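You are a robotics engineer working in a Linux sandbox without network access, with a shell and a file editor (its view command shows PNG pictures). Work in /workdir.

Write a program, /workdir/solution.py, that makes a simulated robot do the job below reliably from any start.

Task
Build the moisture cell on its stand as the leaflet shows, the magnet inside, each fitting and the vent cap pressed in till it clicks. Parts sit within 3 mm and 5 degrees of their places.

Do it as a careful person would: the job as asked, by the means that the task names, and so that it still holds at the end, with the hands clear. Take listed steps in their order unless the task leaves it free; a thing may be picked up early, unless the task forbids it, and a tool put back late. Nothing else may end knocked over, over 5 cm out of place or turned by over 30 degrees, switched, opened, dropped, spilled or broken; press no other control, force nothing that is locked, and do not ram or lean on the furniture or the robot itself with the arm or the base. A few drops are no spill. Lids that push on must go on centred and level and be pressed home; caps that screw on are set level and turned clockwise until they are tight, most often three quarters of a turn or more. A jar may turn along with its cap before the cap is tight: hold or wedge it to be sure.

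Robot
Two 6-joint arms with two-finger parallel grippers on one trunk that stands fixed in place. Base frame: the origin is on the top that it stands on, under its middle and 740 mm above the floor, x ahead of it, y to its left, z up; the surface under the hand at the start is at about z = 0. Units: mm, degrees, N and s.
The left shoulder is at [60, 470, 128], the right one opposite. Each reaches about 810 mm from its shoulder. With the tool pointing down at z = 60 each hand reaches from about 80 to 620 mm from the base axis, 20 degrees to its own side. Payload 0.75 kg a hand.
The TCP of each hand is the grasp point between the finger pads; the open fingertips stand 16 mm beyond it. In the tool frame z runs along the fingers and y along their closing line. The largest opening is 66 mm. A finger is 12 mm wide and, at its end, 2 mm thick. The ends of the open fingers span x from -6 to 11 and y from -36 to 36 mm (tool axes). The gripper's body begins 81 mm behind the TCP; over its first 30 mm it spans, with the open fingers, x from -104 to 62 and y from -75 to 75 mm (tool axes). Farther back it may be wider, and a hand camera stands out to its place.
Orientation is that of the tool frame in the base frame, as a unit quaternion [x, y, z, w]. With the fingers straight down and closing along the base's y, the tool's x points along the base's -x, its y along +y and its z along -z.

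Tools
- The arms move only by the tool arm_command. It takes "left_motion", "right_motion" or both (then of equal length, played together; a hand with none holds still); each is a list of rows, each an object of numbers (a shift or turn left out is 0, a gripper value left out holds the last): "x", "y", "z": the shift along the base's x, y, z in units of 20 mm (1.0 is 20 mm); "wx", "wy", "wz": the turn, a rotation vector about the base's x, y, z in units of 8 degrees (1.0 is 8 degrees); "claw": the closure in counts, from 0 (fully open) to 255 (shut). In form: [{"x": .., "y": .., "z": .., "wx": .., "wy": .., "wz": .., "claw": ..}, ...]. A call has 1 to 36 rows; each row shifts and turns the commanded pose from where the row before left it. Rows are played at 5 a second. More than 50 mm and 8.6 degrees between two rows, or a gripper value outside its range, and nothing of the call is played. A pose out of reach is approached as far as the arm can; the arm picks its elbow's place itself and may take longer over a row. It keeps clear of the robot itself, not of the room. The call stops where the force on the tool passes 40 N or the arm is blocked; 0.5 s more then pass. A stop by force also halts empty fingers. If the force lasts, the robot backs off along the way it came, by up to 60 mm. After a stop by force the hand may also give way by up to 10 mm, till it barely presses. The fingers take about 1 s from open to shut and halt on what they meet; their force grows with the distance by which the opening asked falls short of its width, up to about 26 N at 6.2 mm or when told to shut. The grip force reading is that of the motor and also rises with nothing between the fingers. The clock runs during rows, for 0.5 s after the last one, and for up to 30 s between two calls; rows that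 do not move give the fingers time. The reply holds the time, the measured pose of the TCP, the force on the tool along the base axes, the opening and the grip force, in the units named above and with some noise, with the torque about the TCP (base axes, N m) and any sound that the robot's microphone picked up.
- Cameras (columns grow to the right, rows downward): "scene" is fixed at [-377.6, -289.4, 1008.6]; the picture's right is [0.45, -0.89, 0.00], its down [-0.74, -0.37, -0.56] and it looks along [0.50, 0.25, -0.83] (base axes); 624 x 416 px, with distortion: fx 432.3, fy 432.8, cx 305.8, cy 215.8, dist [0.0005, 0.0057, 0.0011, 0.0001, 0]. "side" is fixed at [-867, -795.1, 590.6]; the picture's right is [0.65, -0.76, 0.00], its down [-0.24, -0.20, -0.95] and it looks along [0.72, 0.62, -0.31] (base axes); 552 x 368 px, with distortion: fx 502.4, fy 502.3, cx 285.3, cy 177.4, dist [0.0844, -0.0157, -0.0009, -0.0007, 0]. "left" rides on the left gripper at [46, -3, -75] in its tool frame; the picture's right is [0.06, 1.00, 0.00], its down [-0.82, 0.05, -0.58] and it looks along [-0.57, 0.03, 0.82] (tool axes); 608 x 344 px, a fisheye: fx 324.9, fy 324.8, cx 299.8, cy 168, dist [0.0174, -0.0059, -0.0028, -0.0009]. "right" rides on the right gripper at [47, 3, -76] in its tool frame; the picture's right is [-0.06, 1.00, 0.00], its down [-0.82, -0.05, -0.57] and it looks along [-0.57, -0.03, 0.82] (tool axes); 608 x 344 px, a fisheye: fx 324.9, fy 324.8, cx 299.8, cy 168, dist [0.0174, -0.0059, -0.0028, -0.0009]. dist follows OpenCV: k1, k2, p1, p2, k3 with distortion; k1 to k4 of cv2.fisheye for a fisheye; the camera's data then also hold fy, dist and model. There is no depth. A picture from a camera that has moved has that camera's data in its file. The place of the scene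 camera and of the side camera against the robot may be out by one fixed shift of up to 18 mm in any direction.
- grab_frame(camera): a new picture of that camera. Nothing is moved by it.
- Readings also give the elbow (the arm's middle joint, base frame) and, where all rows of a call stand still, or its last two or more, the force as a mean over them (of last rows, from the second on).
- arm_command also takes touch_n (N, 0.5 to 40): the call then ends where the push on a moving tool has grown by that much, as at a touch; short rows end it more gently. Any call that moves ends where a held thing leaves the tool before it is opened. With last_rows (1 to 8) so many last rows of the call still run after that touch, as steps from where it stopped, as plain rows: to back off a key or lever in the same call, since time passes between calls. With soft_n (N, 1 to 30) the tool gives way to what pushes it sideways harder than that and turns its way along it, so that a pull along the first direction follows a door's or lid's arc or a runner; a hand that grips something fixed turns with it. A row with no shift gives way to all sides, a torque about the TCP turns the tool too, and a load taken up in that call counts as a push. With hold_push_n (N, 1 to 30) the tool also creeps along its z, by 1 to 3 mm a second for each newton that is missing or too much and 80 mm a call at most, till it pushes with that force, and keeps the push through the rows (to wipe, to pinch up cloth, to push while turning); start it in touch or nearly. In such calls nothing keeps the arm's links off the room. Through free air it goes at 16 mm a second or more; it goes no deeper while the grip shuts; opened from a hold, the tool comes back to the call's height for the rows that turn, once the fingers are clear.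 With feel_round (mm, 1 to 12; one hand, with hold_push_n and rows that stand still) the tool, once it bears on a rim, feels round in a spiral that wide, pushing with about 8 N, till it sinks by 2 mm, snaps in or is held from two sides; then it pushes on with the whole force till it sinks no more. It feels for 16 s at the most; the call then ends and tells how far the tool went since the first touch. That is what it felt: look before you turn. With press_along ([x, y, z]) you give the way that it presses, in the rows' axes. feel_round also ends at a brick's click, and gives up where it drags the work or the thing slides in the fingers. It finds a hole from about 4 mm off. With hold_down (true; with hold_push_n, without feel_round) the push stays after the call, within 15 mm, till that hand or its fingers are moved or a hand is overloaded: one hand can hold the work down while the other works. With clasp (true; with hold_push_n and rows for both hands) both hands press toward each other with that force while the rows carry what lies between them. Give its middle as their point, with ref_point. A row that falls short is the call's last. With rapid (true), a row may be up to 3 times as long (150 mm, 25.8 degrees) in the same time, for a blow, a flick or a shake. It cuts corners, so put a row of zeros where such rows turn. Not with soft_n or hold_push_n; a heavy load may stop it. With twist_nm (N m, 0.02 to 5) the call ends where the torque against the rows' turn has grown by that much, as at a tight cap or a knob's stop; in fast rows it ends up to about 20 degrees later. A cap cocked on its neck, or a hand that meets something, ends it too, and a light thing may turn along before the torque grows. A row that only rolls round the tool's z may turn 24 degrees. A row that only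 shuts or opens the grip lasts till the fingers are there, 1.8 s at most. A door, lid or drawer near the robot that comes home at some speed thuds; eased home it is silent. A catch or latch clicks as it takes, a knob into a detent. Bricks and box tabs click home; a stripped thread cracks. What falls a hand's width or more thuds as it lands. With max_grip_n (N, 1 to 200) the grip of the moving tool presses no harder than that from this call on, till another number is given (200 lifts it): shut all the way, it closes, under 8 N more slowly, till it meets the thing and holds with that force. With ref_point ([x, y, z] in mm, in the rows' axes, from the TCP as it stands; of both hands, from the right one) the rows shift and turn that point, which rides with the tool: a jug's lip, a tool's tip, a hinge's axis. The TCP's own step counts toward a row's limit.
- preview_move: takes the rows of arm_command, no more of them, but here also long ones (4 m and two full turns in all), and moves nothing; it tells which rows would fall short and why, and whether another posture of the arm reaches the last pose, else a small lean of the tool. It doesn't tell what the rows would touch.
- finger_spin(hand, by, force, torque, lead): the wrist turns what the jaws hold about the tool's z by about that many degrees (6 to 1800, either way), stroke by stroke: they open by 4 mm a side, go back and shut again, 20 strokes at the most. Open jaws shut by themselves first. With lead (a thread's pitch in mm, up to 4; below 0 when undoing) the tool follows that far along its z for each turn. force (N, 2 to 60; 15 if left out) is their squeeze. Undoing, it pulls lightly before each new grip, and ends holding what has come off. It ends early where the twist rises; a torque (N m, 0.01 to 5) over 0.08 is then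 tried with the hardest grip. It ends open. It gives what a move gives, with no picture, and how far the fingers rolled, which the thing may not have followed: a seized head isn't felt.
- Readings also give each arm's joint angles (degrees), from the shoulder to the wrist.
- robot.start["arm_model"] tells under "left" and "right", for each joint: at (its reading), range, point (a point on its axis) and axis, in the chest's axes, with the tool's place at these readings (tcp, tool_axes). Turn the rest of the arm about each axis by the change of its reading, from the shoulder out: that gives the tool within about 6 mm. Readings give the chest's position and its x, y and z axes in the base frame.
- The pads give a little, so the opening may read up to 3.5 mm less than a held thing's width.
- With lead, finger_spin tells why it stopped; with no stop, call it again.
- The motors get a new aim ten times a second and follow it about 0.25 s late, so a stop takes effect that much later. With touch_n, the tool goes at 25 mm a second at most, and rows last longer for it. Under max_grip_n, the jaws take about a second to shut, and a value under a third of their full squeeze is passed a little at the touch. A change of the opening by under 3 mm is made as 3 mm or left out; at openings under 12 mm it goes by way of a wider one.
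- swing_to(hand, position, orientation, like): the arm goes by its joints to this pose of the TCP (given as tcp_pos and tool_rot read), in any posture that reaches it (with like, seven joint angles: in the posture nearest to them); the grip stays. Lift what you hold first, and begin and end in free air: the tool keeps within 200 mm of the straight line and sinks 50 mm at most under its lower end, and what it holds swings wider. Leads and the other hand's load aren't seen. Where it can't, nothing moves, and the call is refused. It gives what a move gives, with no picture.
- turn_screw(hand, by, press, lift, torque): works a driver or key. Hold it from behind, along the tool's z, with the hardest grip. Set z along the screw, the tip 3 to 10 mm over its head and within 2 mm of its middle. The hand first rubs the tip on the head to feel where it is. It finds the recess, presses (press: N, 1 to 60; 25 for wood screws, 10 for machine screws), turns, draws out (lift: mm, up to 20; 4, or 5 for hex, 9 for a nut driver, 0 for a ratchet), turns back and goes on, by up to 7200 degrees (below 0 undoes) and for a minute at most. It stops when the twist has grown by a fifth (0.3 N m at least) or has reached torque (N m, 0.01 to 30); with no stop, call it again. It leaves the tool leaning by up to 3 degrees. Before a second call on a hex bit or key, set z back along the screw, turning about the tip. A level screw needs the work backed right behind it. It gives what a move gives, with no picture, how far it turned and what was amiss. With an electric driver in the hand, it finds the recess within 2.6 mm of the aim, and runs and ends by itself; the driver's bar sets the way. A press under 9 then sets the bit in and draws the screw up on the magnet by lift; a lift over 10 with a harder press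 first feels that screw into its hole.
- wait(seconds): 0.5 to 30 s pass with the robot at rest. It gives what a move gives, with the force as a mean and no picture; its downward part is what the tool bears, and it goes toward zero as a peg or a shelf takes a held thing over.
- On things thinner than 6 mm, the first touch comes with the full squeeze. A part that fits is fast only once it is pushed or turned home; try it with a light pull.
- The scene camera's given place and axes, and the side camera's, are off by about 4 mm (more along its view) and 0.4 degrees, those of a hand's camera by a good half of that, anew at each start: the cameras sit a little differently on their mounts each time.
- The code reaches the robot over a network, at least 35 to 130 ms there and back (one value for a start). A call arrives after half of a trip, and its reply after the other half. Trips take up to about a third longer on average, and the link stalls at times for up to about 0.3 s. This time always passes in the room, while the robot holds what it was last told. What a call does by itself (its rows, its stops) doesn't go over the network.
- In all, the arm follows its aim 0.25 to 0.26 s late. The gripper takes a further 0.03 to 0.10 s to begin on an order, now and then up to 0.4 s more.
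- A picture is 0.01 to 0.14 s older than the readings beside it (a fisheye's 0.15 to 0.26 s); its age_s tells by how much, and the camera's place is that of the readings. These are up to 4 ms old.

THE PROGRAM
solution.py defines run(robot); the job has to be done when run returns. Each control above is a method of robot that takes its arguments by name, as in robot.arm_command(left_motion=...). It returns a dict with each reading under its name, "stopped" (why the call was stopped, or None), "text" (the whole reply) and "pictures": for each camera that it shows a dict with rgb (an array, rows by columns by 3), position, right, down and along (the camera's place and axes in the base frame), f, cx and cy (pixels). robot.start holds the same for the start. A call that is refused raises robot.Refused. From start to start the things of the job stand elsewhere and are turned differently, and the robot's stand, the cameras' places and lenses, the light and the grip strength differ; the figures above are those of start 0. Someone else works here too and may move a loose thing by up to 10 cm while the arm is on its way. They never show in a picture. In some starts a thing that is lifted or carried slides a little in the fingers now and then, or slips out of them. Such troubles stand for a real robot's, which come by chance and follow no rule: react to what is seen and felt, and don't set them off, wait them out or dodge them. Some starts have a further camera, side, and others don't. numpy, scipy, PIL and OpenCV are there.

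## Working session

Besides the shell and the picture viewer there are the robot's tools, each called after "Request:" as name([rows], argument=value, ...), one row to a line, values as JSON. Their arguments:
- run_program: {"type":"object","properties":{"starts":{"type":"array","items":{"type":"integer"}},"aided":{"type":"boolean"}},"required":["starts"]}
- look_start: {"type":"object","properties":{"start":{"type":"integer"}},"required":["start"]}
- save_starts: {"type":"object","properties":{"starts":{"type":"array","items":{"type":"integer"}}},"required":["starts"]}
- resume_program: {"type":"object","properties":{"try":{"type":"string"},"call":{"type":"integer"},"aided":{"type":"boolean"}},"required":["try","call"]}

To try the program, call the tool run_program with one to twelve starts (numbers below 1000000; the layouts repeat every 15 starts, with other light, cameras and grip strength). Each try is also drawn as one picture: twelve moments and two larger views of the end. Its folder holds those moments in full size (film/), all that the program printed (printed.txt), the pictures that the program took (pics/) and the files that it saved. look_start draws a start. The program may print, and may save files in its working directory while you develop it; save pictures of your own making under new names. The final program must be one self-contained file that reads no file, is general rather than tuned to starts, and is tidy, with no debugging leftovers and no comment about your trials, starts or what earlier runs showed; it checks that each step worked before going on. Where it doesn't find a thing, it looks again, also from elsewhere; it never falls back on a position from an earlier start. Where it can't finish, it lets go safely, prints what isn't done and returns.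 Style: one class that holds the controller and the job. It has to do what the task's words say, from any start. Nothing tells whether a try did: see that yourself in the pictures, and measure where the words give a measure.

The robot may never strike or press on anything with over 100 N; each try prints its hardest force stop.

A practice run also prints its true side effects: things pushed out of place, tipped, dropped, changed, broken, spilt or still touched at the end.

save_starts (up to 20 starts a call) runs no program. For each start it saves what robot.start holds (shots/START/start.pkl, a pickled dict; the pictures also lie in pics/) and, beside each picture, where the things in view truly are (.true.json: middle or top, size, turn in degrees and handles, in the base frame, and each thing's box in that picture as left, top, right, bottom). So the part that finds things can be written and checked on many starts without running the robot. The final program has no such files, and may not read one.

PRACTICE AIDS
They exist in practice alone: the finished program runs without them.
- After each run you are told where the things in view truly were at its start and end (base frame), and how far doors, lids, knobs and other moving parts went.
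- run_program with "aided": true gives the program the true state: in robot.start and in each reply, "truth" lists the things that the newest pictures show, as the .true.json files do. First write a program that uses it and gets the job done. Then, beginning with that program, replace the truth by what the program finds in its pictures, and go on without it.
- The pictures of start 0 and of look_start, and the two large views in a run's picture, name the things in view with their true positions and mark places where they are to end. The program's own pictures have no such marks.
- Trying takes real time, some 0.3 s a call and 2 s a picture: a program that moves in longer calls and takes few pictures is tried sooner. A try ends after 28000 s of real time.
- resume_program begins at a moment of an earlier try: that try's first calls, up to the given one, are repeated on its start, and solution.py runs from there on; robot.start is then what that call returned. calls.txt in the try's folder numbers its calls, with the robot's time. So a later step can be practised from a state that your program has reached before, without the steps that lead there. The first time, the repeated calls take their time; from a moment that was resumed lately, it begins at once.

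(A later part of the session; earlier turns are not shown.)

```bash
cd /workdir; cat src/f_find.py src/g_handle.py
```

```text
    # ------------------------------------------------------------ finding things

    def put(self, name, pose):
        """Notes where a thing is; the socket goes with the holder, the fittings in the rack go with the rack."""
        self.things[name] = pose
        if name == 'holder':
            self.things['socket'] = pose
        if name == 'rack':
            for racked in self.in_rack:
                self.things[racked] = pose @ frame(PARTS[racked].slot)

    def ground_under(self, name, pose):
        """The name of what a thing at this pose rests on, and the height of its frame when it rests there."""
        rest, middle = rest_of(name, stance_of(pose)), middle_of(name, pose)
        for other, top in (('stand', DECK), ('rack', RACK_TOP), ('holder', HOLDER_TOP)):
            if other != name and other in self.things:
                if thing_obstacles(other, self.things[other])[0](point(*middle[:2], top - 1)[None])[0] < 0:
                    if other == 'rack' and name in FITTINGS and stance_of(pose) == 0:
                        return other, top
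                    return other, LID_SEAT if (name, other) == ('lid', 'stand') else top + rest
        return 'bench', rest

    def in_sight(self, eye, target, name):
        """Whether no other thing stands between an eye and a target on a thing."""
        line = np.linspace(target + unit(eye - target) * 15, eye, 30)
        others = [other for other in ('stand', 'rack', 'leaflet') if other in self.things and other != name]
        screens = fixed_obstacles(self.arms.values())[:2] + [
            obstacle for other in others for obstacle in thing_obstacles(other, self.things[other])]
        return min(screen(line).min() for screen in screens) > 4

    def look_down(self, target, distances=(360, 400, 440), name=None, unlike=None):
        """A view of a place from above, by the nearer arm if it can; from another side than the view unlike."""
        def poses(arm):
            for lean in (-8, 8, -22, 22):
                for swing in (0, 30, -30, 60, -60, 100, -100):
                    for distance in distances:
                        pose = self.viewpoint(arm, target, distance, bearing(target - arm.shoulder) + swing, lean, 21)
                        eye = apply(pose, CAMERA_IN_TOOL[arm.side][:3, 3])
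                        new = unlike is None or unit(eye - target) @ unit(unlike.pose[:3, 3] - target) < 0.94
                        if new and (name is None or self.in_sight(eye, target, name)):
                            yield pose

        for arm in sorted(self.arms.values(), key=lambda arm: length(arm.shoulder - target)):
            if arm.load is None and arm.sightings:
                self.park(self.other(arm))
                self.open_to(arm, 66)
                view = self.go_and_look(arm, poses(arm))
                if view is not None:
                    return view
        return None

    def candidates(self, views, name):
        """The poses at which some views show a thing, the best supported first."""
        found = []
        taken = [obstacle for other in ('stand', 'leaflet', 'rack', 'lid') if other in self.things and other != name
                 for obstacle in thing_obstacles(other, self.things[other])]
        for view in views:
            for guess in guesses_for(view, name):
                shape, middle = shape_of(name, guess, self.in_rack), middle_of(name, guess)
                floating = guess[2, 3] > self.ground_under(name, guess)[1] + 20
                known = any(alike(guess, pose, name) for _, pose in found)
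                if floating or known or not self.in_sight(view.pose[:3, 3], middle, name):
                    continue
                seen = fit([view], shape, guess, freedom(name, guess, 8, 0.5, 10), (6, 3, 2))
                if seen.match > 0.45 and seen.sight > 0.3:
                    witnesses = [v for v in views if self.in_sight(v.pose[:3, 3], middle, name)
                                 and shown(v, project(v, middle))] or [view]
                    pose = fit(witnesses, shape, seen.pose, freedom(name, guess, 4, 0.5, 4), (4, 3)).pose
                    room = min(obstacle(middle_of(name, pose)[None])[0] for obstacle in taken)
                    found.append(((room > (5 if name in FITTINGS else 9)) * support(witnesses, shape, pose), pose))
        say('  candidates', name, [(round(float(s), 1), p[:3, 3].round().tolist(), stance_of(p)) for s, p in sorted(found, key=lambda c: -c[0])[:4]])
        return [pose for score, pose in sorted(found, key=lambda candidate: -candidate[0]) if score > 0]

    def sight_of(self, view, name, guess, reach, any_way=False):
        """The pose at which a view shows a thing near a guess, or None; with any_way, however it is turned."""
        starts = [on_level(view, name, align(view, shape_of(name, guess, self.in_rack), [guess], reach), guess)]
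        if any_way and name != 'rack':
            level = guess[2, 3] - rest_of(name, stance_of(guess))
            starts += [best_turned(view, name, middle_of(name, guess), tilt, level, reach)
                       for tilt in tilts_of(name) if level > -5]
        fits = [fit([view], shape_of(name, start, self.in_rack), start, freedom(name, start, 6, 0, 6))
                for start in starts]
        seen = max(fits, key=lambda seen: seen.match - 0.12 * (stance_of(seen.pose) == 180))
        say('  sight', name, seen.pose[:3, 3] - guess[:3, 3], stance_of(seen.pose), 'match', seen.match, 'sight', seen.sight, 'view', view.n, [round(float(f.match), 2) for f in fits])
        least = 0.85 if name == 'lid' else 0.65 if stance_of(seen.pose) else 0.5
        return seen.pose if seen.match > least and seen.sight > 0.2 and has_colour(view, name, seen.pose) else None

    def confirm(self, name, guess):
        """Looks at a thing's supposed place from two sides; gives the pose on which both views agree, or None."""
        views, places = [], []
        for _ in range(2):
            target = middle_of(name, guess)
            view = self.look_down(target, range(300 if name == 'rack' else 220, 400, 30), name, *views)
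            guess = view and self.sight_of(view, name, guess, 30, not views)
            if guess is None:
                return None
            views.append(view)
            places.append(middle_of(name, guess))
        eyes = [view.pose[:3, 3] for view in views]
        seen = fit(views, shape_of(name, guess, self.in_rack), shifted(guess, crossing(eyes, places) - places[1]),
                   freedom(name, guess, 4, 4, 4), (4, 3, 2))
        holder = find_holder(views) if name in ('magnet', 'vent cap') else None
        if holder is not None:
            self.put('holder', holder)
        over = seen.pose[2, 3] - self.ground_under(name, seen.pose)[1]
        say('  confirm', name, seen.pose[:3, 3], round(bearing(seen.pose[:3, 0])), stance_of(seen.pose), seen.match, 'over', over)
        if seen.match < 0.5 or not -7 < over < 15:
            return None
        sight = unit(np.mean(eyes, 0) - middle_of(name, seen.pose))
        return shifted(seen.pose, sight / sight[2] * (np.clip(over, -1, 3) / 2 - over))

    def suspects(self, name):
        """Poses at which a thing may be: where it was, then from looks round there and over the whole bench."""
        last = self.things.get(name, frame((150, 0, 0)))
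        if name in self.things:
            yield levelled(last)
        yield from self.hints.pop(name, ())
        near = [last[:3, 3] * [1, 1, 0] + point(x, y, 0) for x, y in ((0, 0), (0, 80), (0, -80), (80, 0), (-80, 0))]
        far = grid_points((20, 150, 280, 410), range(-400, 481, 160), (0,))
        for place in near + sorted(far, key=lambda place: length(place - near[0])):
            view = self.look_down(place)
            found = self.candidates([view], name) if view else []
            yield from [pose for pose in found if name != 'rack' or name not in self.things
                        or pose[:3, 0] @ last[:3, 0] > 0][:2]

    def find(self, name):
        """Makes sure of a loose thing's place; tells whether it was found."""
        tried = []
        for guess in self.suspects(name):
            if sum(alike(guess, pose, name) for pose in tried) < 2:
                tried.append(guess)
                pose = self.confirm(name, guess)
                if pose is not None:
                    self.put(name, pose)
                    self.hints.pop(name, None)
                    return True
        return False

    def locate(self, name):
        """Finds a part, or the rack that it stands in; a fitting that shows nowhere else is sought in the rack."""
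        if name not in self.in_rack and (self.find(name) or self.find(name)):
            return True
        if name in FITTINGS:
            self.in_rack.add(name)
        return name in FITTINGS and (self.find('rack') or self.find('rack'))

    def survey(self):
        """Calibrates both arms and notes roughly where the things on the bench are; tells whether that worked."""
        left, right = self.arms['left'], self.arms['right']
        if not (self.find_stand(left) or self.find_stand(right)):
            return False
        for arm, places in ((left, ((100, 150), (260, 200), (230, 400), (40, 300))),
                            (right, ((60, -130), (280, -80), (280, -300), (60, -290)))):
            self.park(self.other(arm))
            if not (self.calibrate(arm) or self.calibrate(arm)):
                return False
            self.views += filter(None, [self.look_down(point(x, y, 0)) for x, y in places])
        for view in self.views:
            view.pose = nudged(corrected(view.arm, view.joints, view.reported), view.arm.mount)
        for name, pose in (('leaflet', find_leaflet(self.views)), ('holder', find_holder(self.views))):
            if pose is not None:
                self.put(name, pose)
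        for name in ('rack', 'vessel', 'lid', 'magnet', 'vent cap'):
            found = self.candidates(self.views, name)
            if found:
                self.put(name, found[0])
                self.hints[name] = [pose for pose in found if not alike(pose, found[0], name)][:3]
        return all(name in self.things or self.find(name) for name in ('rack', 'vessel'))

    # ------------------------------------------------------------ planning a move of a part

    def seat_of(self, name):
        """The pose at which a part belongs; for the magnet, the lowest at which the fingers can leave it."""
        if name in FITTINGS:
            return self.things['lid'] @ frame(PARTS[name].port)
        if name == 'vent cap':
            return self.things['drying tube'] @ frame(UP * PARTS['drying tube'].head)
        return shifted(self.things['stand'], UP * {'vessel': DECK, 'magnet': DECK + 51, 'lid': LID_SEAT}[name])

    def rating(self, arm, poses, opening, ignore, under):
        """How well an arm can take some tool poses in a row; minus infinity if it cannot."""
        path = [joints_for(arm, pose, 6) for pose in poses]
        if any(q is None for q in path) or np.ptp(path, axis=0).max() > 90:
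            return -np.inf
        room = self.clearance(arm, path, opening, ignore=ignore + ['other arm'], under=under).min()
        strain = max(abs(q[3]) / 40 + abs(q[5]) / 90 + max(45 - q[2], 0) / 5 + max(30 - q[4], 0) / 5 for q in path)
        return min(room, 6) * 3 + min(room, 25) * 0.5 - strain if room > 1 else -np.inf

    def taking(self, arm, name, grip):
        """The rating of a grip for taking a part, and the best tool pose; ways that have failed rate lower."""
        pose, options = self.things[name], []
        ground = self.ground_under(name, pose)[0]
        ignore = [name] + ['stand', 'vessel'] * ((name, ground) == ('lid', 'stand'))
        for yaw in yaws_of(name, stance_of(pose)):
            tool = pose @ upright((0, 0, 0), yaw) @ grip.tool
            failed = sum(length(twist_between(tool, failure)[3:]) < 16 for failure in self.failures)
            rating = self.rating(arm, poses_round(name, tool), grip.opening, ignore, [ground])
            options.append((rating - grip.cost - 10 * failed, tool))
        return max(options, key=lambda option: option[0])

    def placing(self, arm, name, tool, width):
        """The rating of a hold for setting a part in, and the best turn and height of the part against its seat."""
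        seat, options = self.seat_of(name), []
        ignore = [name] + ['stand', 'vessel'] * (name == 'lid')
        under = ['lid', 'drying tube'][:1 + (name == 'vent cap')]
        for height in (0, 7, 14) if name == 'magnet' else (0,):
            for yaw in range(0, 360, {'lid': 360, 'magnet': 20}.get(name, 10)):
                offset = upright(UP * height, yaw)
                rating = self.rating(arm, poses_round(name, seat @ offset @ tool), width + 8, ignore, under)
                options.append((rating - 0.8 * height, offset))
        return max(options, key=lambda option: option[0])

    def plan(self, name):
        """Chooses the arm and the grip with which to take a part; None if there is none."""
        tilt = stance_of(self.things[name])
        options = [(*self.taking(arm, name, grip), arm, grip)
                   for arm in self.arms.values() for grip in grips_of(name, tilt)]
        least = -np.inf if name in self.in_rack else REGRIP
        best, plan = -np.inf, None
        for rating, tool, arm, grip in sorted(options, key=lambda option: -option[0]):
            if rating + (15 if name == 'magnet' else 30) > best:
                rating += max(self.placing(arm, name, grip.tool, grip.width)[0], least)
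                if rating > best:
                    best, plan = rating, SimpleNamespace(rating=rating, arm=arm, grip=grip, tool=tool)
        return plan

    def free_place(self, arm):
        """A pose on the bench, near where the held part was taken, with room all round; else that same pose.

        A part that was taken lying or turned over is laid on its side.
        """
        name, home = arm.load, self.things[arm.load]
        others = [obstacle for key, group in self.obstacles(arm).items() if key != 'bench' for obstacle in group]
        options, tilt = [(-np.inf, home)], min(stance_of(home), 90)
        for place in grid_points(range(60, 340, 30), range(-390, 400, 30), (0,)):
            way = length(place[:2] - home[:2, 3])
            if way < 220 and tilt in tilts_of(name) and name not in self.in_rack:
                for yaw in range(0, 360, 45):
                    pose = resting(name, place, yaw, tilt)
                    room = min(obstacle(apply(pose, hull_of(name))).min() for obstacle in others)
                    if room > 15:
                        poses = poses_round(name, pose @ inverse(arm.grasp))
                        rating = self.rating(arm, poses, arm.grip.width + 8, [name], ['bench'])
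                        options.append((rating + min(room, 70) - way / 8, pose))
        return max(options, key=lambda option: option[0])[1]

    def slides(self, thing, distance):
        """The poses to which a thing can slide over the bench without running into another."""
        home, hull = self.things[thing], hull_of(thing)
        others = [obstacle for key, group in self.obstacles(self.arms['left']).items()
                  if key not in (thing, 'socket', 'bench', 'other arm') for obstacle in group]
        for angle in range(0, 360, 30):
            way = [shifted(home, about_z(angle)[:, 0] * distance * share) for share in (0, 0.3, 0.6, 1)]
            rooms = np.array([[obstacle(apply(pose, hull)).min() for obstacle in others] for pose in way])
            if np.all(rooms > np.minimum(rooms[0] - 0.5, 8)):
                yield way[-1]

    def plan_slide(self, thing, name):
        """The arm, grip and goal with which to slide a thing so that a part can be taken; None if there are none."""
        def ratings():
            return np.array([self.rating(arm, poses_round(thing, self.things[thing] @ grip.tool)[:5], grip.opening,
                                         [thing], ['bench']) - grip.cost for arm, grip in ways])

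        ways = [(arm, grip) for arm in self.arms.values() for grip in drags_of(thing)]
        home, before, options = self.things[thing], ratings(), [(-np.inf, None)]
        for goal in list(self.slides(thing, 50 if thing == 'lid' else 24)):
            self.put(thing, goal)
            both = np.minimum(before, ratings())
            plan = both.max() > -np.inf and self.plan(name)
            if plan:
                options.append((plan.rating + both.max(), (*ways[both.argmax()], goal)))
        self.put(thing, home)
        return max(options, key=lambda option: option[0])[1]

    # ------------------------------------------------------------ taking a part

    def look_again(self, view, name):
        """Where a close view shows a part that should stand at its known place; None if it is not there."""
        thing = 'rack' if name == 'drying tube' and name in self.in_rack else name
        pose = self.sight_of(view, thing, self.things[thing], 14)
        if pose is None:
            return None
        self.put(thing, pose)
        return self.things[name]

    def holds(self, arm, grip):
        """Whether the fingers are as far apart as the thing is wide."""
        return abs(arm.opening + 1.3 - grip.width) < 2.5

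    def reach_down(self, arm, tool):
        """Brings the open fingers down round a part; tells whether nothing was in their way."""
        over = shifted(tool, UP * HOVER)
        return (self.move(arm, over, 10) and self.settle(arm, over)
                and self.lower(arm, PADS, apply(tool, PADS), 2.5) < 2.5)

    def withdraw(self, arm, tool):
        """Takes the open fingers up and away from a place at which they have been."""
        self.move(arm, shifted(tool, UP * HOVER), 6, learn=False)
        self.move(arm, backed(tool, 55), 10, learn=False)

    def make_room(self, name):
        """Slides the lid, or the holder that a small part lies against, a little; tells whether it did."""
        thing = {'lid': 'lid', 'magnet': 'holder', 'vent cap': 'holder'}.get(name)
        if thing not in self.things or thing in self.slid:
            return False
        beside = -1 < thing_obstacles(thing, self.things[thing])[0](self.things[name][None, :3, 3])[0] < 35
        way = (thing == name or beside) and self.plan_slide(thing, name)
        if not way:
            return False
        arm, grip, goal = way
        tool = self.things[thing] @ grip.tool
        say('make room', thing, arm.side, joints_for(arm, tool), self.things[thing][:3, 3], '->', goal[:3, 3])
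        self.park(self.other(arm))
        self.open_to(arm, grip.opening)
        if not self.travel(arm, backed(tool, 55)):
            return False
        if self.reach_down(arm, tool):
            self.open_to(arm, 0)
            if self.holds(arm, grip):
                self.move(arm, goal @ inverse(self.things[thing]) @ self.where(arm), 4, learn=False)
                self.put(thing, goal)
                self.slid.append(thing)
                self.failures = []
            self.open_to(arm, grip.opening)
        self.withdraw(arm, self.things[thing] @ grip.tool)
        return thing in self.slid

    def take(self, name):
        """Picks a part up; gives the arm that holds it, or None."""
        plan = self.plan(name)
        if ((plan is None or len(self.failures) > 1) and self.make_room(name)) or plan is None:
            say('no plan or room made', name)
            return None
        arm, grip = plan.arm, plan.grip
        say('plan', name, arm.side, plan.rating, joints_for(arm, plan.tool), 'lean', 180 - tilt_of(plan.tool), grip.width)
        in_part = inverse(self.things[name]) @ plan.tool
        self.park(self.other(arm))
        self.open_to(arm, grip.opening)
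        if not self.travel(arm, backed(plan.tool, 55)):
            self.failures.append(plan.tool)
            return None
        pose = self.look_again(self.look(arm), name)
        if pose is None:
            return None
        tool = pose @ in_part
        if self.reach_down(arm, tool):
            before = self.where(arm)
            self.open_to(arm, 0)
            say('  grip miss', twist_between(tool, before), 'moved', twist_between(before, self.where(arm)), 'op', arm.opening)
            if self.holds(arm, grip):
                self.things[name] = tool @ inverse(grip.tool)
                arm.load, arm.grip, arm.grasp = name, grip, inverse(before) @ self.things[name]
                arm.grasp[1, 3] = inverse(grip.tool)[1, 3]
                self.move(arm, shifted(before, UP * rise_of(name)), 6)
                return arm
            self.open_to(arm, grip.opening)
        say('  TAKE FAILED')
        self.failures.append(tool)
        self.withdraw(arm, tool)
        return None
```

```bash
cd /workdir; cat src/h_place.py; cat exp/dev.py; cat exp/recover.py exp/full.py; cat final.py build.py lg.sh; ls; ls exp runs
```

```text
    # ------------------------------------------------------------ putting a part in its seat

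    def filled(self):
        return [name for name in FITTINGS if name in self.done]

    def look_at_cell(self, view):
        """Refines the lid's place on the vessel, and with it the fittings', from a close view."""
        seen = fit([view], cell_shape(self.filled()), self.things['lid'], (2, 2, 0.7, 0.2, 0.2, 1.5), (6, 4, 2, 2))
        say('  cell', view.n, twist_between(self.things['lid'], seen.pose), seen.match, seen.sight)
        if seen.match > 0.5 and seen.sight > 0.2:
            self.things['lid'] = seen.pose
            for name in self.filled():
                self.things[name] = self.seat_of(name)

    def look_at_load(self, arm, view):
        """Measures how the held part sits in the fingers; tells whether it has slid in them."""
        name, tool = arm.load, self.where(arm)
        pose, shape = tool @ arm.grasp, shape_at_stand(name)
        spread = (2, 2, 2, 1, 1, 1) if name in LARGE else (0.5, 0.5, 1, 0.5, 0.5, 0)
        held, slid = (fit([view], shape, guess, spread, (6, 3, 2), 6)
                      for guess in (pose, align(view, shape, slid_poses(name, pose, tool), 3, 1)))
        has_slid = slid.match > max(held.match + 0.2, 0.5) and length(slid.pose[:3, 3] - pose[:3, 3]) > 3
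        say('  load', view.n, twist_between(pose, held.pose), held.match, '|', twist_between(pose, slid.pose), slid.match, 'SLID' * bool(has_slid))
        if has_slid or (name in LARGE and held.match > 0.5):
            arm.grasp = inverse(tool) @ (slid if has_slid else held).pose
        return has_slid

    def enter(self, arm, seat, entry, aside):
        """One try to lower the held part through a narrow place; seat gives the seated pose as it is known now."""
        tip, start, through, end = entry
        for _ in range(3):
            self.move(arm, shifted(seat() @ inverse(arm.grasp), UP * (start + 7)), 5)
            if arm.opening < EMPTY:
                return False
            view = self.look(arm)
            if 'lid' in self.done:
                self.look_at_cell(view)
            if arm.load == 'magnet' or not self.look_at_load(arm, view):
                break
        spot, clicks = apply(arm.grasp, tip), self.clicks
        goal = apply(seat(), tip + UP * end) + about_z(bearing(self.where(arm)[:3, 1])) @ point(*aside, 0)
        self.steer(arm, spot, goal, 0.6)
        height = end + self.lower(arm, spot, goal, 1.5 if start <= PLUG and arm.load != 'magnet' else 2.5)
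        if height >= through and self.clicks == clicks: say('  BLOCKED', height, 'start', start, 'aside', aside)
        if height > start + 2 and arm.opening > EMPTY:      # it touched too early, so it hangs lower than thought
            arm.grasp = inverse(self.where(arm)) @ shifted(self.where(arm) @ arm.grasp, UP * (start - height))
        return (height < through or self.clicks > clicks) and arm.opening > EMPTY

    def set_down(self, arm, seat, entries):
        """Carries the held part to a seat, lowers it in and lets go of it; tells whether that worked."""
        above = shifted(seat() @ inverse(arm.grasp), UP * (rise_of(arm.load) + 6))
        if arm.opening < EMPTY or not self.travel(arm, above):
            return False
        for entry in entries:
            if not any(arm.opening > EMPTY and self.enter(arm, seat, entry, aside) for aside in ASIDES):
                self.move(arm, above, 6, learn=False)
                return False
        self.let_go(arm, seat())
        return True

    def let_go(self, arm, pose):
        """Opens the fingers a little and draws them back from the part, which stays at the pose."""
        self.open_to(arm, arm.grip.width + 8)
        self.things[arm.load], arm.load = pose, None
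        any(self.move(arm, backed(self.where(arm), distance), 8, learn=False) for distance in (55, 40, 25))

    def place(self, arm):
        """Sets the held part into its seat, or else down at a safe place; tells whether it should be in its seat."""
        name, home = arm.load, self.things[arm.load]
        rating, offset = self.placing(arm, name, inverse(arm.grasp), arm.grip.width)
        say('  placing', rating, offset[2, 3])
        if rating > REGRIP and self.set_down(arm, lambda: self.seat_of(name) @ offset, entries_of(name)):
            self.in_rack.discard(name)
            return True
        if arm.opening > EMPTY:
            self.failures.append(home @ inverse(arm.grasp))
            seated = self.ground_under(name, home)[0] in ('rack', 'stand') and not stance_of(home)
            aside = self.free_place(arm)
            say('  PUT BACK', arm.opening, aside[:3, 3])
            if (aside is not home and self.set_down(arm, lambda: aside, PLAIN)
                    or self.set_down(arm, lambda: home, entries_of(name) if seated else PLAIN)):
                return False
        return self.leave(arm)

    def leave(self, arm):
        """Notes where a part that has slipped out will be, or sets one that can go nowhere straight down.

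        Tells whether that is over its seat.
        """
        name, held = arm.load, self.where(arm) @ arm.grasp
        at_home, at_seat = (length(held[:2, 3] - pose[:2, 3]) < 6 for pose in (self.things[name], self.seat_of(name)))
        below = shifted(levelled(held), UP * (self.ground_under(name, held)[1] - held[2, 3]))
        say('  LOST', held[:3, 3], arm.opening, at_home, at_seat)
        if arm.opening > EMPTY:
            self.lower(arm, arm.grasp[:3, 3], below[:3, 3], 3)
        if not at_home:
            self.in_rack.discard(name)
        self.let_go(arm, self.seat_of(name) if at_seat else self.things[name] if at_home else below)
        return at_seat

    def press(self, name):
        """Presses on a part's top with the fingertips till it clicks; tells whether the part was felt there."""
        top = apply(self.things[name], UP * PARTS[name].body[0][2])
        options = []
        for arm in self.arms.values():
            for lean in (0, 12, 24, 36, 48):
                spot = point(PAD_X + 5 * (lean > 0), 0, 15.3)
                for heading in range(0, 360, 15):
                    tool = nudged(tool_at(top, heading, lean), np.r_[-spot, 0, 0, 0])
                    rating = self.rating(arm, [shifted(tool, UP * 18), tool], 0, [name], ['drying tube'])
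                    options.append((rating - lean / 6 - length(self.where(arm)[:3, 3] - top) / 40, arm, tool, spot))
        rating, arm, tool, spot = max(options, key=lambda option: option[0])
        clicks = self.clicks
        self.park(self.other(arm))
        self.open_to(arm, 14 if name == 'drying tube' else 0)
        say('press', arm.side, rating, joints_for(arm, tool), 180 - tilt_of(tool))
        if rating == -np.inf or not self.travel(arm, shifted(tool, UP * 18)):
            return False
        self.look_at_cell(self.look(arm))
        self.move(arm, shifted(tool, UP * 6), 4)
        self.steer(arm, spot, top, 1.0)
        felt = self.lower(arm, spot, top - UP * 5, 2) > 0.6
        if felt:
            self.push(arm, spot, (12, 19, 26, 32, 38) if self.clicks == clicks else (5,))
        self.move(arm, shifted(tool, UP * 18), 6, learn=False)
        return felt

    # ------------------------------------------------------------ checking

    def sits(self, arm, name):
        """Whether the vessel or the lid is seen to sit in its place; notes where it is seen."""
        seat, shape, views = self.seat_of(name), shape_at_stand(name), []
        middle = middle_of(name, seat)
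        for far in (False, True, True):
            view = self.look_down(middle, range(200, 400, 30), 'stand', *views[-1:]) if far else self.look(arm)
            if view is not None:
                views.append(view)
                spread = (4, 4, 2, 1, 1, 2 * (name == 'lid'))
                seen = fit([view], shape, align(view, shape, [seat], 12), spread, contrast=6, prior=seat)
                off = middle_of(name, seen.pose) - middle
                say('  sits', name, off, tilt_of(seen.pose), seen.match)
                if seen.match > 0.4 and seen.sight > 0.3:
                    if length(off) < 3 and tilt_of(seen.pose) < 4:
                        return True
                    self.things[name] = shifted(seat, off * [1, 1, 0])
        return False

    def magnet_inside(self):
        """Whether the magnet is seen on the vessel's floor, or at least nowhere on the bench."""
        floor, views = shifted(self.things['stand'], UP * (DECK + 8)), []
        for _ in range(3):
            view = self.look_down(floor[:3, 3], range(210, 400, 30), 'stand', *views[-1:])
            if view is not None:
                views.append(view)
                guess = align(view, magnet_shape, [floor @ upright((0, 0, 0), yaw) for yaw in range(0, 180, 10)], 22)
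                seen = fit([view], magnet_shape, guess, (3, 3, 0, 0, 0, 8), (4, 3, 2), 6)
                say('  magnet inside', view.n, twist_between(floor, seen.pose), seen.match, seen.sight)
                if seen.match > 0.55:
                    return True
        return not self.find('magnet')

    # ------------------------------------------------------------ the job

    def fit_part(self, name):
        """Does one step of the leaflet; tells whether it worked."""
        self.tag = name
        self.failures, misses = [], 0
        for _ in range(8):
            if not self.locate(name):
                return False
            clicks, arm = self.clicks, self.take(name)
            misses = 0 if arm else misses + 1
            if misses == 2:
                self.in_rack.discard(name)
            if arm is None or not self.place(arm):
                continue
            if name == 'magnet':
                if self.magnet_inside():
                    del self.things[name]
                    return True
            elif name in LARGE:
                if self.sits(arm, name):
                    return True
            elif all(self.clicks > clicks or self.press(name) for _ in range(3)) or self.clicks > clicks:
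                return self.clicks > clicks
        return False

    def assemble(self):
        """Does the leaflet's steps in their order, as far as they work."""
        self.tag = 'cal'
        if self.survey():
            checkpoint(self, 'survey')
            for name in PARTS:
                if not self.fit_part(name):
                    break
                self.done.append(name)
                checkpoint(self, name)

    def build(self):
        """Builds the cell, leaves the hands empty and clear of it, and prints what is not done."""
        try:
            self.assemble()
        except Exception as error:
            say('EXCEPTION', __import__('traceback').format_exc())
            print('Stopped by an error:', repr(error))
        for arm in self.arms.values():
            if arm.load is not None:
                self.leave(arm)
            self.park(arm)
        missing = [name for name in PARTS if name not in self.done]
        print('Not fitted: ' + ', '.join(missing) if missing else 'The cell is built.')
import pickle,time
np.set_printoptions(precision=1,suppress=True,linewidth=200,floatmode='fixed',sign=' ')
DEVF=open('dev.txt','w');VIEWS=[];T0=time.time()
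def say(*a): print(*[round(float(x),2) if isinstance(x,(float,np.floating)) else x for x in a],file=DEVF,flush=True)
_look=CellBuilder.look
def look(self,arm,*a,**k):
    v=_look(self,arm,*a,**k)
    d={k:x for k,x in vars(v).items() if k not in('layers','rgb','arm')};d['rgb']=v.rgb.astype(np.uint8);d['side']=arm.side;d['tool']=self.where(arm);d['opening']=arm.opening
    d['tag']=getattr(self,'tag','');d['things']=dict(self.things);d['load']=arm.load;d['grasp']=arm.grasp
    v.n=len(VIEWS);VIEWS.append(v.n);pickle.dump(d,open('views.pkl','ab'));return v
CellBuilder.look=look
def dev_cal(self,arm,views):
    r=self.dev_res[:6*sum(len(a.sightings) for a in self.arms.values())].reshape(-1,6)*np.repeat((.4,.2),3)
    say('cal',arm.side,len(views),len(arm.sightings),'q',arm.offsets,'sh',arm.shift,'mt',arm.mount,'rms',(10*np.sqrt((r**2).mean(0))),'stand',self.things['stand'][:2,3],bearing(self.things['stand'][:3,0]),'fing',*self.dev_fing,'real',time.time()-T0)
CellBuilder.dev_cal=dev_cal
_put=CellBuilder.put
def save_state(b):
    pickle.dump(dict(arms=b.arms,things=b.things),open('state.pkl','wb'))

class Counted:
    def __init__(s,r,n=0): s.r=r;s.n=n;s.start=r.start;s.Refused=r.Refused;s.truth={};s.b=None;s.seen={};s.held=set()
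    def watch(s,k,rep):
        b=s.b
        for t in rep.get('truth') or []:
            n={v:k for k,v in TN.items()}.get(t['name'],t['name']);c=np.array(t['centre']);arm=next((a for a in b.arms.values() if a.load==n),None) if b else None
            if arm is not None and k=='grab_frame':
                P=b.where(arm)@arm.grasp;mid={'vessel':UP*43,'lid':point(17.5,0,13.5),'magnet':UP*0,'vent cap':UP*3.5}.get(n)
                if mid is None: mid=UP*(PARTS[n].head-PARTS[n].below)/2
                say('      T',s.n,n,'true-believed',c-apply(P,mid),'tilt',t['tilt'],'bel',tilt_of(P))
            elif arm is None and 'bottle' not in n and n in s.seen and length(c-s.seen[n])>3 and n not in s.held: say('      T MOVED',s.n,k,n,s.seen[n],'->',c,'tilt',t['tilt'],'yaw',t['yaw'])
            (s.held.add if arm is not None else s.held.discard)(n);s.seen[n]=c
    def __getattr__(s,k):
        def call(**kw):
            s.n+=1
            if s.n==2200: raise RuntimeError('dev call budget')
            rep=getattr(s.r,k)(**kw)
            if k=='grab_frame':
                for t in rep.get('truth') or []: s.truth[t['name']]=t
            ex={a:b for a,b in rep.items() if a not in('text','pictures','truth','chest position','chest axes','taken','stops so far') and not a.startswith(('left','right','time_s')) and b is not None}
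            s.watch(k,rep)
            if 'out of reach' in rep.get('text',''): say('   SHORT',s.n,[l for l in rep['text'].split('\n') if 'out of reach' in l][0][:170])
            if ex: say('   call',s.n,{a:b for a,b in kw.items() if 'motion' not in a},ex)
            open('texts.txt','a').write(f'--- {s.n} {k}\n'+rep.get('text','')+'\n')
            return rep
        return call
def checkpoint(b,name):
    b.note(b.robot.wait(seconds=.5))
    pickle.dump(dict(n=b.robot.n,d={k:v for k,v in vars(b).items() if k not in('robot','views')}),open(f'ck_{name}.pkl','wb'));say('== checkpoint',name,b.robot.n,'t',b.reply['time_s'],'real',time.time()-T0)
def restore(robot,run,name):
    import glob
    c=pickle.load(open(glob.glob(f'/workdir/runs/{run}*/ck_{name}.pkl')[0],'rb'));b=CellBuilder.__new__(CellBuilder);vars(b).update(c['d']);b.robot=Counted(robot,c['n']);b.robot.b=b;b.views=[];return b
TN={'vessel':'titration vessel','lid':'cell lid','magnet':'stirring magnet','rack':'fitting holder'}
def tell(b,*names,cam='scene'):
    b.robot.truth={}
    for c in (cam,'left','right'):
        if all(TN.get(n,n) in b.robot.truth for n in names): break
        b.robot.grab_frame(camera=c)
    for n in names:
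        t=b.robot.truth.get(TN.get(n,n));say('   truth',n,t and (t['centre'],'yaw',t['yaw'],'tilt',t['tilt']))
def feel(b,a,tag=''):
    r=b.reply;say('  ',tag,'tcp',b.where(a)[:3,3],'F',np.array(r[a.side+'_ft_force']),'M',10*np.array(r[a.side+'_wrist_torque']),'op',a.opening,'grip',r[a.side+'_grasp_force'])
def pose_str(T): return f"{T[:3,3]} yaw {bearing(T[:3,0]):.1f} tilt {np.degrees(T[:2,2])}"

_play=CellBuilder.play
def play(self,arm,*a,**k):
    r=_play(self,arm,*a,**k);p=self.reply
    pickle.dump(dict(n=self.robot.n,side=arm.side,tag=getattr(self,'tag',''),aim=backward(arm,arm.aim),q=arm.joints,read=arm.read,F=p.get(arm.side+'_mean force',p[arm.side+'_ft_force']),M=p[arm.side+'_wrist_torque'],ok=r),open('plays.pkl','ab'));return r
CellBuilder.play=play
def inhand(b,a,spread=(2,2,2,3,3,3),reaches=(14,8,4,2)):
    v=b.look(a);P=b.where(a)@a.grasp;f=fit([v],PARTS[a.load].shape,P,spread,reaches)
    say('  inhand',v.n,pose_str(P),'->',pose_str(f.pose),f.match,f.sight);a.grasp=inverse(b.where(a))@f.pose;return v
def hover(b,a,name,yaws=range(0,360,10)):
    g=SimpleNamespace(**vars(a.grip));g.tool=inverse(a.grasp)
    r,tool=b.best_tool(a,name,b.seat_of(name),g,yaws,True);seat=tool@a.grasp
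    say('hover',name,r,joints_for(a,tool),b.travel(a,shifted(tool,UP*b.rise_of(name))))
    return seat

_rebase=CellBuilder.rebase
def rebase(self,arm):
    old=arm.aim;_rebase(self,arm);say('   rebase',self.robot.n,arm.side,arm.aim[:3,3]-old[:3,3],'q2',arm.joints[2])
CellBuilder.rebase=rebase
def run(robot):
    b=restore(robot,'027','dropped');b.in_rack=set();b.slid=[]
    for name in list(PARTS)[3:]:
        ok=b.fit_part(name);say('RESULT',name,ok)
        if ok: b.done.append(name)
        checkpoint(b,name)
    for arm in b.arms.values(): b.park(arm)
def run(robot):
    b=CellBuilder(Counted(robot));b.robot.b=b;b.build()
"builds the clean self-contained solution.py from src"
import glob,re
src=''.join(open(p).read() for p in sorted(glob.glob('/workdir/src/[a-y]_*.py')))
out=[l for l in src.split('\n') if not re.match(r'\s*(say\(|checkpoint\(|self\.tag =|self\.dev_cal\(|self\.dev_fing =|if .*: say\()',l)]
src='\n'.join(out).replace('self.dev_res = ','').rstrip('\n')+'\n\n\ndef run(robot):\n    CellBuilder(robot).build()\n'
compile(src,'solution.py','exec');open('/workdir/solution.py','w').write(src)
import sys,glob
parts=sorted(glob.glob('/workdir/src/[a-y]_*.py'))
src=''.join(open(p).read() for p in parts)
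open('/workdir/core.py','w').write(src)
if len(sys.argv)>1:
    src+=''.join('\n'+open('/workdir/exp/'+a+'.py').read() for a in sys.argv[1:])
open('/workdir/solution.py','w').write(src)
compile(src,'solution.py','exec')
#!/bin/bash
cat /workdir/runs/$1*/dev.txt | awk '/ low /{l=$0; c++; next} {if(l!=""){print l, "n=" c; l="";c=0}; print}'
__pycache__
build.py
cam.py
core.py
dev.py
dumptruth.py
ed.py
exp
fake.py
final.py
lg.sh
lint.py
m_cal.py
m_cal2.py
m_cal3.py
m_cal4.py
m_cand.py
m_det.py
m_f2.py
m_fall.py
m_fing.py
m_hold.py
m_hold2.py
m_hold3.py
m_lid.py
m_mot.py
m_mot2.py
m_mot3.py
m_plan.py
m_plan2.py
m_play.py
m_prev.py
m_prev2.py
m_reg.py
m_route.py
m_slide.py
m_st.py
m_st2.py
m_steps.py
m_ves.py
m_ves2.py
meas.py
mont.py
mont2.py
off.py
pics
runs
shots
solution.py
src
start0
v
exp:
dev.py
drop.py
e1.py
e10.py
e11.py
e12.py
e2.py
e3.py
e4.py
e5.py
e6.py
e7.py
e8.py
e9.py
full.py
prev.py
recover.py

runs:
002_start1
003_start1
004_start1
005_start1
005_start4
005_start5
005_start9
006_start1
006_start4
007_start1
008_start1
009_start2
010_start2
011_start4
011_start5
012_start1
013_start1
014_start1
015_start1
016_start1
017_start1
018_start1
019_start1
020_start1
021_start2
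021_start3
021_start4
021_start5
021_start6
021_start7
021_start8
021_start9
022_start2
023_start0
023_start10
023_start11
023_start12
023_start13
023_start14
023_start4
023_start6
024_start16
024_start17
024_start18
024_start20
024_start21
024_start23
024_start24
024_start26
024_start28
025_start6
026_start31
026_start32
026_start33
026_start35
026_start36
026_start39
026_start40
026_start41
026_start42
026_start43
027_start31
028_start31
029_start31
```

```bash
cd /workdir; grep -h "sight vent cap" runs/02[3456]*/dev.txt | awk '{for(i=1;i<=NF;i++) if($i=="match") printf "%s ", $(i+1)}'; echo; grep -h "confirm vent cap" runs/02[3456]*/dev.txt | head -40; echo; ./lg.sh 029 | sed -n '/checkpoint drying tube/,$p' | cut -c1-220 | head -90; cat ed.py
```

```text
1.0 1.0 1.0 1.0 1.0 1.0 1.0 1.0 0.94 1.0 1.0 1.0 1.0 0.97 0.75 1.0 0.97 1.0 1.0 1.0 1.0 1.0 1.0 1.0 1.0 1.0 0.0 0.0 1.0 1.0 1.0 0.97 1.0 1.0 0.88 1.0 1.0 1.0 1.0 1.0 0.16 0.97 0.97 0.97 1.0 1.0 0.97 1.0 1.0 1.0 1.0 1.0 1.0 1.0 1.0 1.0 1.0 1.0 0.94 1.0 1.0 0.0 0.0 1.0 1.0 1.0 1.0 1.0 1.0 1.0 1.0 1.0 1.0 1.0 0.94 1.0 1.0 1.0 
  confirm vent cap [ 248.2 -188.2    8.6] 92 1.0
  confirm vent cap [267.7 -97.4   7.0] 94 1.0
  confirm vent cap [  54.1 -241.0    7.4] 76 1.0
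  confirm vent cap [ 140.4  190.5    9.0] 104 1.0
  confirm vent cap [  65.1 -159.2    7.4] 120 0.98
  confirm vent cap [ 238.5 -261.1    9.4] 74 0.98 over 1.36
  confirm vent cap [ 259.4 -378.9   11.5] 117 1.0 over 3.49
  confirm vent cap [  40.8 -231.2    7.4] 141 0.98 over -0.56
  confirm vent cap [125.5 -21.3   8.8] 62 1.0 over 0.82
  confirm vent cap [143.9 -99.8   8.8] -176 1.0 over 0.75
  confirm vent cap [  -1.9 -170.8    9.1] 70 1.0 over 1.13
  confirm vent cap [238.3 -84.9  10.4] -148 0.94 over 2.4
  confirm vent cap [184.8 -81.4   8.7] 54 1.0 over 0.67
  confirm vent cap [ 183.6 -133.9    2.8] -140 0.98 over -5.17
  confirm vent cap [ 193.7 -163.7    5.2] -1 1.0 over -2.77
  confirm vent cap [ 238.9 -260.8    7.7] 88 1.0 over -0.28
  confirm vent cap [  87.1 -144.5    8.5] 80 1.0 over 0.51
  confirm vent cap [ 259.6 -378.7   12.0] 116 1.0 over 3.96
  confirm vent cap [  41.0 -231.2    7.3] 52 1.0 over -0.74
  confirm vent cap [  19.8 -137.7    8.9] -148 1.0 over 0.92
  confirm vent cap [  72.4 -122.7   12.3] 60 1.0 over 4.28
  confirm vent cap [266.9 -96.6   7.8] 110 0.97 over -0.19
  confirm vent cap [239.3 -83.9   9.5] -146 0.88 over 1.45
  confirm vent cap [  53.8 -241.3    8.6] 82 1.0 over 0.56
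  confirm vent cap [184.9 -81.5   7.6] 62 1.0 over -0.38

== checkpoint drying tube 683 t 1267.0 real 517.17
  sight vent cap [-20.0 -14.2  -0.0] 0 match 0.3 sight 1.0 view 41 [0.3, 0.3, 0.29, 0.41]
  candidates vent cap [(0.3, [231.0, 176.0, 12.0], 90), (0.3, [141.0, 264.0, 12.0], 90), (0.2, [21.0, -100.0, 12.0], 90), (0.2, [22.0, -97.0, 15.0], 180)]
  sight vent cap [-11.8  13.5   0.0] 90 match 0.0 sight 1.0 view 43 [0.0, 0.0, 0.0, 0.0]
  sight vent cap [-12.2 -25.3  -0.0] 90 match 0.0 sight 1.0 view 44 [0.0, 0.0, 0.0, 0.0]
  candidates vent cap [(0.5, [133.0, 175.0, 12.0], 90), (0.3, [23.0, -101.0, 15.0], 180), (0.3, [21.0, -101.0, 12.0], 90), (0.2, [137.0, 174.0, 15.0], 180)]
  sight vent cap [-6.8 -0.7  0.0] 90 match 0.0 sight 1.0 view 46 [0.0, 0.0, 0.0, 0.0]
  sight vent cap [ 0.5 -0.3 -7.0] 0 match 0.72 sight 1.0 view 47 [0.82, 0.72, 0.5, 0.82]
  sight vent cap [-0.1  0.7 -0.0] 0 match 0.78 sight 1.0 view 48 [0.78]
  holder [(array([  51.4, -226.8]), 90, np.float64(0.81), np.float64(0.65)), (array([  50.9, -227.0]), -90, np.float64(0.56), np.float64(0.6))]
  confirm vent cap [  23.6 -100.8    5.8] 0 0 0.74 over -2.24
plan vent cap right 50.05 [106.4   6.3 129.5 -42.9  28.3  81.8] lean 28.0 24
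  sight vent cap [-3.2 -3.2 -0.0] 0 match 0.6 sight 1.0 view 49 [0.6]
       low [20.3  8.2 -4.4] [ 0.5  0.6  2.2] n=6
  grip miss [-1.3 -1.4  1.2 -0.3 -0.2  0.4] moved [ 0.4  0.7  0.2 -0.4  0.3 -0.3] op 22.6
  placing 25.07 0.0
      T 721 vent cap true-believed [ 9.2  5.1  1.3] tilt 180 bel 0.08
  cell 50 [-0.3  0.4  0.1 -0.0  0.0 -0.4] 0.84 0.5
  load 50 [-0.2 -0.6 -0.4  0.1 -0.0 -0.0] 0.48 | [-0.2 -0.9 -0.4 -0.3  0.2 -0.4] 0.44 
       low [  0.8   3.2  33.2] [ 1.2  5.1  5.8] n=10
  BLOCKED 5.82 start 8 aside (0, 0)
      T 738 vent cap true-believed [ 12.5   1.3   1.7] tilt 179 bel 0.67
  cell 51 [ 0.0  0.0  0.0  0.0  0.0  0.0] 0.0 0.0
  load 51 [-0.1  0.4  0.2 -0.1  0.0 -0.0] 0.35 | [ -0.1   0.1 -10.3   0.1  -0.0   0.1] 0.34 
       low [ 3.4 -3.5 31.5] [ 0.0  9.3  7.7] n=11
  BLOCKED 5.65 start 8 aside (0, 1.3)
      T 754 vent cap true-believed [ 12.5   0.7   1.7] tilt 179 bel 0.15
  cell 52 [ 0.0  0.0  0.0  0.0  0.0  0.0] 0.0 0.0
  load 52 [-0.1  0.5 -0.3 -0.1 -0.0  0.0] 0.52 | [ -0.6  -0.6 -12.8  -0.2   0.4  -0.2] 0.41 
       low [ 6.8 -6.8 30.4] [-0.2  9.4  7.6] n=11
  BLOCKED 5.54 start 8 aside (0, -1.3)
      T 770 vent cap true-believed [ 12.1   0.8   1.3] tilt 180 bel 0.19
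  cell 53 [ 0.0  0.0  0.0  0.0  0.0  0.0] 0.0 0.0
  load 53 [-0.1  0.5 -0.4 -0.0 -0.0  0.0] 0.56 | [-0.1  0.8 -0.3  0.4  0.1  0.4] 0.56 
       low [ 1.4 -5.5 31.3] [ 0.9  9.6  6.2] n=9
  BLOCKED 5.63 start 8 aside (1.3, 0)
      T 781 vent cap true-believed [ 12.2   1.2   1.8] tilt 180 bel 0.13
  cell 54 [ 0.0  0.0  0.0  0.0  0.0  0.0] 0.0 0.0
  load 54 [-0.1  0.5 -0.3 -0.1 -0.0  0.0] 0.56 | [ 0.4  0.7 -0.7  0.2 -0.4  0.3] 0.56 
       low [-0.3  0.3 31.6] [ 0.2  8.2  6.0] n=11
  BLOCKED 5.66 start 8 aside (-1.3, 0)
      T 796 vent cap true-believed [ 11.8   1.2   1.7] tilt 180 bel 0.28
  cell 55 [ 0.0  0.0  0.0  0.0  0.0  0.0] 0.0 0.0
  load 55 [-0.1  0.5 -0.4 -0.1 -0.0 -0.0] 0.52 | [ 0.4  0.7 -0.8  0.2 -0.4  0.3] 0.56 
       low [-1.7 -4.0 32.6] [-0.1  8.7  5.3] n=10
  BLOCKED 5.76 start 8 aside (0, 2.6)
      T 811 vent cap true-believed [ 11.7   1.3   1.7] tilt 180 bel 0.19
  cell 56 [ 0.0  0.0  0.0  0.0  0.0  0.0] 0.0 0.0
  load 56 [-0.0  0.3 -0.2 -0.0 -0.0 -0.0] 0.52 | [ 0.1  0.7 -0.1  0.3 -0.3  0.4] 0.5 
       low [ 5.0 -6.6 29.1] [ 0.0  9.3  8.8] n=12
  BLOCKED 5.41 start 8 aside (0, -2.6)
      T 831 vent cap true-believed [ 11.8   1.1   2.0] tilt 179 bel 0.28
  cell 57 [ 0.0  0.0  0.0  0.0  0.0  0.0] 0.0 0.0
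  load 57 [-0.0  0.4 -0.1 -0.0 -0.0  0.0] 0.48 | [ 0.5  0.8 -0.4  0.3 -0.4  0.4] 0.5 
       low [ 2.0 -6.9 32.8] [  0.3  10.3   5.6] n=10
  BLOCKED 5.78 start 8 aside (0, 0)
  PUT BACK 22.0 [  60.0 -120.0    8.0]
      T 851 vent cap true-believed [ 12.3   4.1   1.4] tilt 180 bel 0.45
  cell 58 [ 0.0  0.0  0.0  0.0  0.0  0.0] 0.0 0.0
  load 58 [-0.0 -0.4 -0.1  0.1 -0.0  0.0] 0.56 | [-0.1 -0.9 -0.0 -0.3  0.0 -0.4] 0.56 
       low [ 0.6 -1.4 -1.7] [-0.2  0.9  2.0] n=12
  sight vent cap [ 4.7  3.0  7.0] 180 match 0.77 sight 1.0 view 59 [0.65, 0.65, 0.47, 0.77]
  sight vent cap [-0.3 -0.4 -0.0] 180 match 1.0 sight 1.0 view 60 [1.0]
  holder [(array([110.3, -37.9]), 0, np.float64(0.21), np.float64(0.71)), (array([112.9, -37.9]), 180, np.float64(0.22), np.float64(0.79))]
  holder [(array([108.4,  -2.9]), 90, np.float64(0.26), np.float64(1.0)), (array([108.3,  -2.9]), -90, np.float64(0.29), np.float64(1.0))]
  confirm vent cap [  64.6 -117.4   15.5] 180 180 0.86 over 0.48
plan vent cap right 19.58 [106.8   5.9 137.0 -66.3  30.5 -66.3] lean 36.0 24
   rebase 876 right [ 1.5 -3.5  0.4] q2 137.78
  sight vent cap [-1.1  0.4  0.0] 180 match 0.77 sight 1.0 view 61 [0.77]
  TAKE FAILED
  sight vent cap [ 1.2 -0.2 -0.0] 180 match 0.86 sight 1.0 view 62 [0.86, 0.65, 0.5, 0.86]
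  sight vent cap [-0.2 -0.0 -0.0] 180 match 1.0 sight 1.0 view 63 [1.0]
  holder [(array([106.7,  -2.8]), 90, np.float64(0.25), np.float64(0.73)), (array([106.7,  -2.7]), -90, np.float64(0.24), np.float64(0.77))]
  holder [(array([ 71.7,  19.0]), 163, np.float64(0.18), np.float64(0.88)), (array([ 71.5,  19.1]), -17, np.float64(0.14), np.float64(0.8))]
  confirm vent cap [  64.6 -117.1   15.1] 180 180 0.93 over 0.08
plan vent cap right 19.64 [106.8   6.0 137.0 -66.4  30.4 -66.3] lean 36.0 24
  sight vent cap [-1.0  0.1  0.0] 180 match 1.0 sight 1.0 view 64 [1.0]
  TAKE FAILED
  sight vent cap [ 1.3  0.1 -0.0] 180 match 0.91 sight 1.0 view 65 [0.91, 0.72, 0.56, 0.91]
  sight vent cap [-0.3 -0.1 -0.0] 180 match 1.0 sight 1.0 view 66 [1.0]
  holder [(array([106.5,  -2.9]), 91, np.float64(0.23), np.float64(0.75)), (array([106.2,  -3.2]), -88, np.float64(0.22), np.float64(0.78))]
  holder [(array([ 73.0, -96.7]), 130, np.float64(0.12), np.float64(1.0)), (array([ 72.7, -96.7]), -50, np.float64(0.09), np.float64(1.0))]
  confirm vent cap [  64.7 -117.0   15.1] 180 180 0.93 over 0.14
plan vent cap right 19.7 [106.7   5.9 137.0 -66.4  30.3 -66.3] lean 36.0 24
  sight vent cap [-1.2 -0.2  0.0] 180 match 1.0 sight 1.0 view 67 [1.0]
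  TAKE FAILED
  sight vent cap [ 1.2  0.0 -0.0] 180 match 0.82 sight 1.0 view 68 [0.82, 0.68, 0.47, 0.82]
  sight vent cap [-0.4 -0.1 -0.0] 180 match 1.0 sight 1.0 view 69 [1.0]
  holder [(array([112.7, -38.0]), -180, np.float64(0.29), np.float64(0.78)), (array([112.1, -37.9]), 0, np.float64(0.28), np.float64(0.62))]
  holder [(array([109.1,  -2.9]), 90, np.float64(0.28), np.float64(1.0)), (array([109.0,  -2.9]), -90, np.float64(0.28), np.float64(1.0))]
def sub(path,a,b,cnt=1):
    path='/workdir/'+path;s=open(path).read();assert a in s,(path,a);open(path,'w').write(s.replace(a,b,cnt))
def between(path,a,b,new):
    "replaces from marker a up to (not including) marker b"
    path='/workdir/'+path;s=open(path).read();i=s.index(a);j=s.index(b,i+1) if b else len(s);open(path,'w').write(s[:i]+new+s[j:])
```

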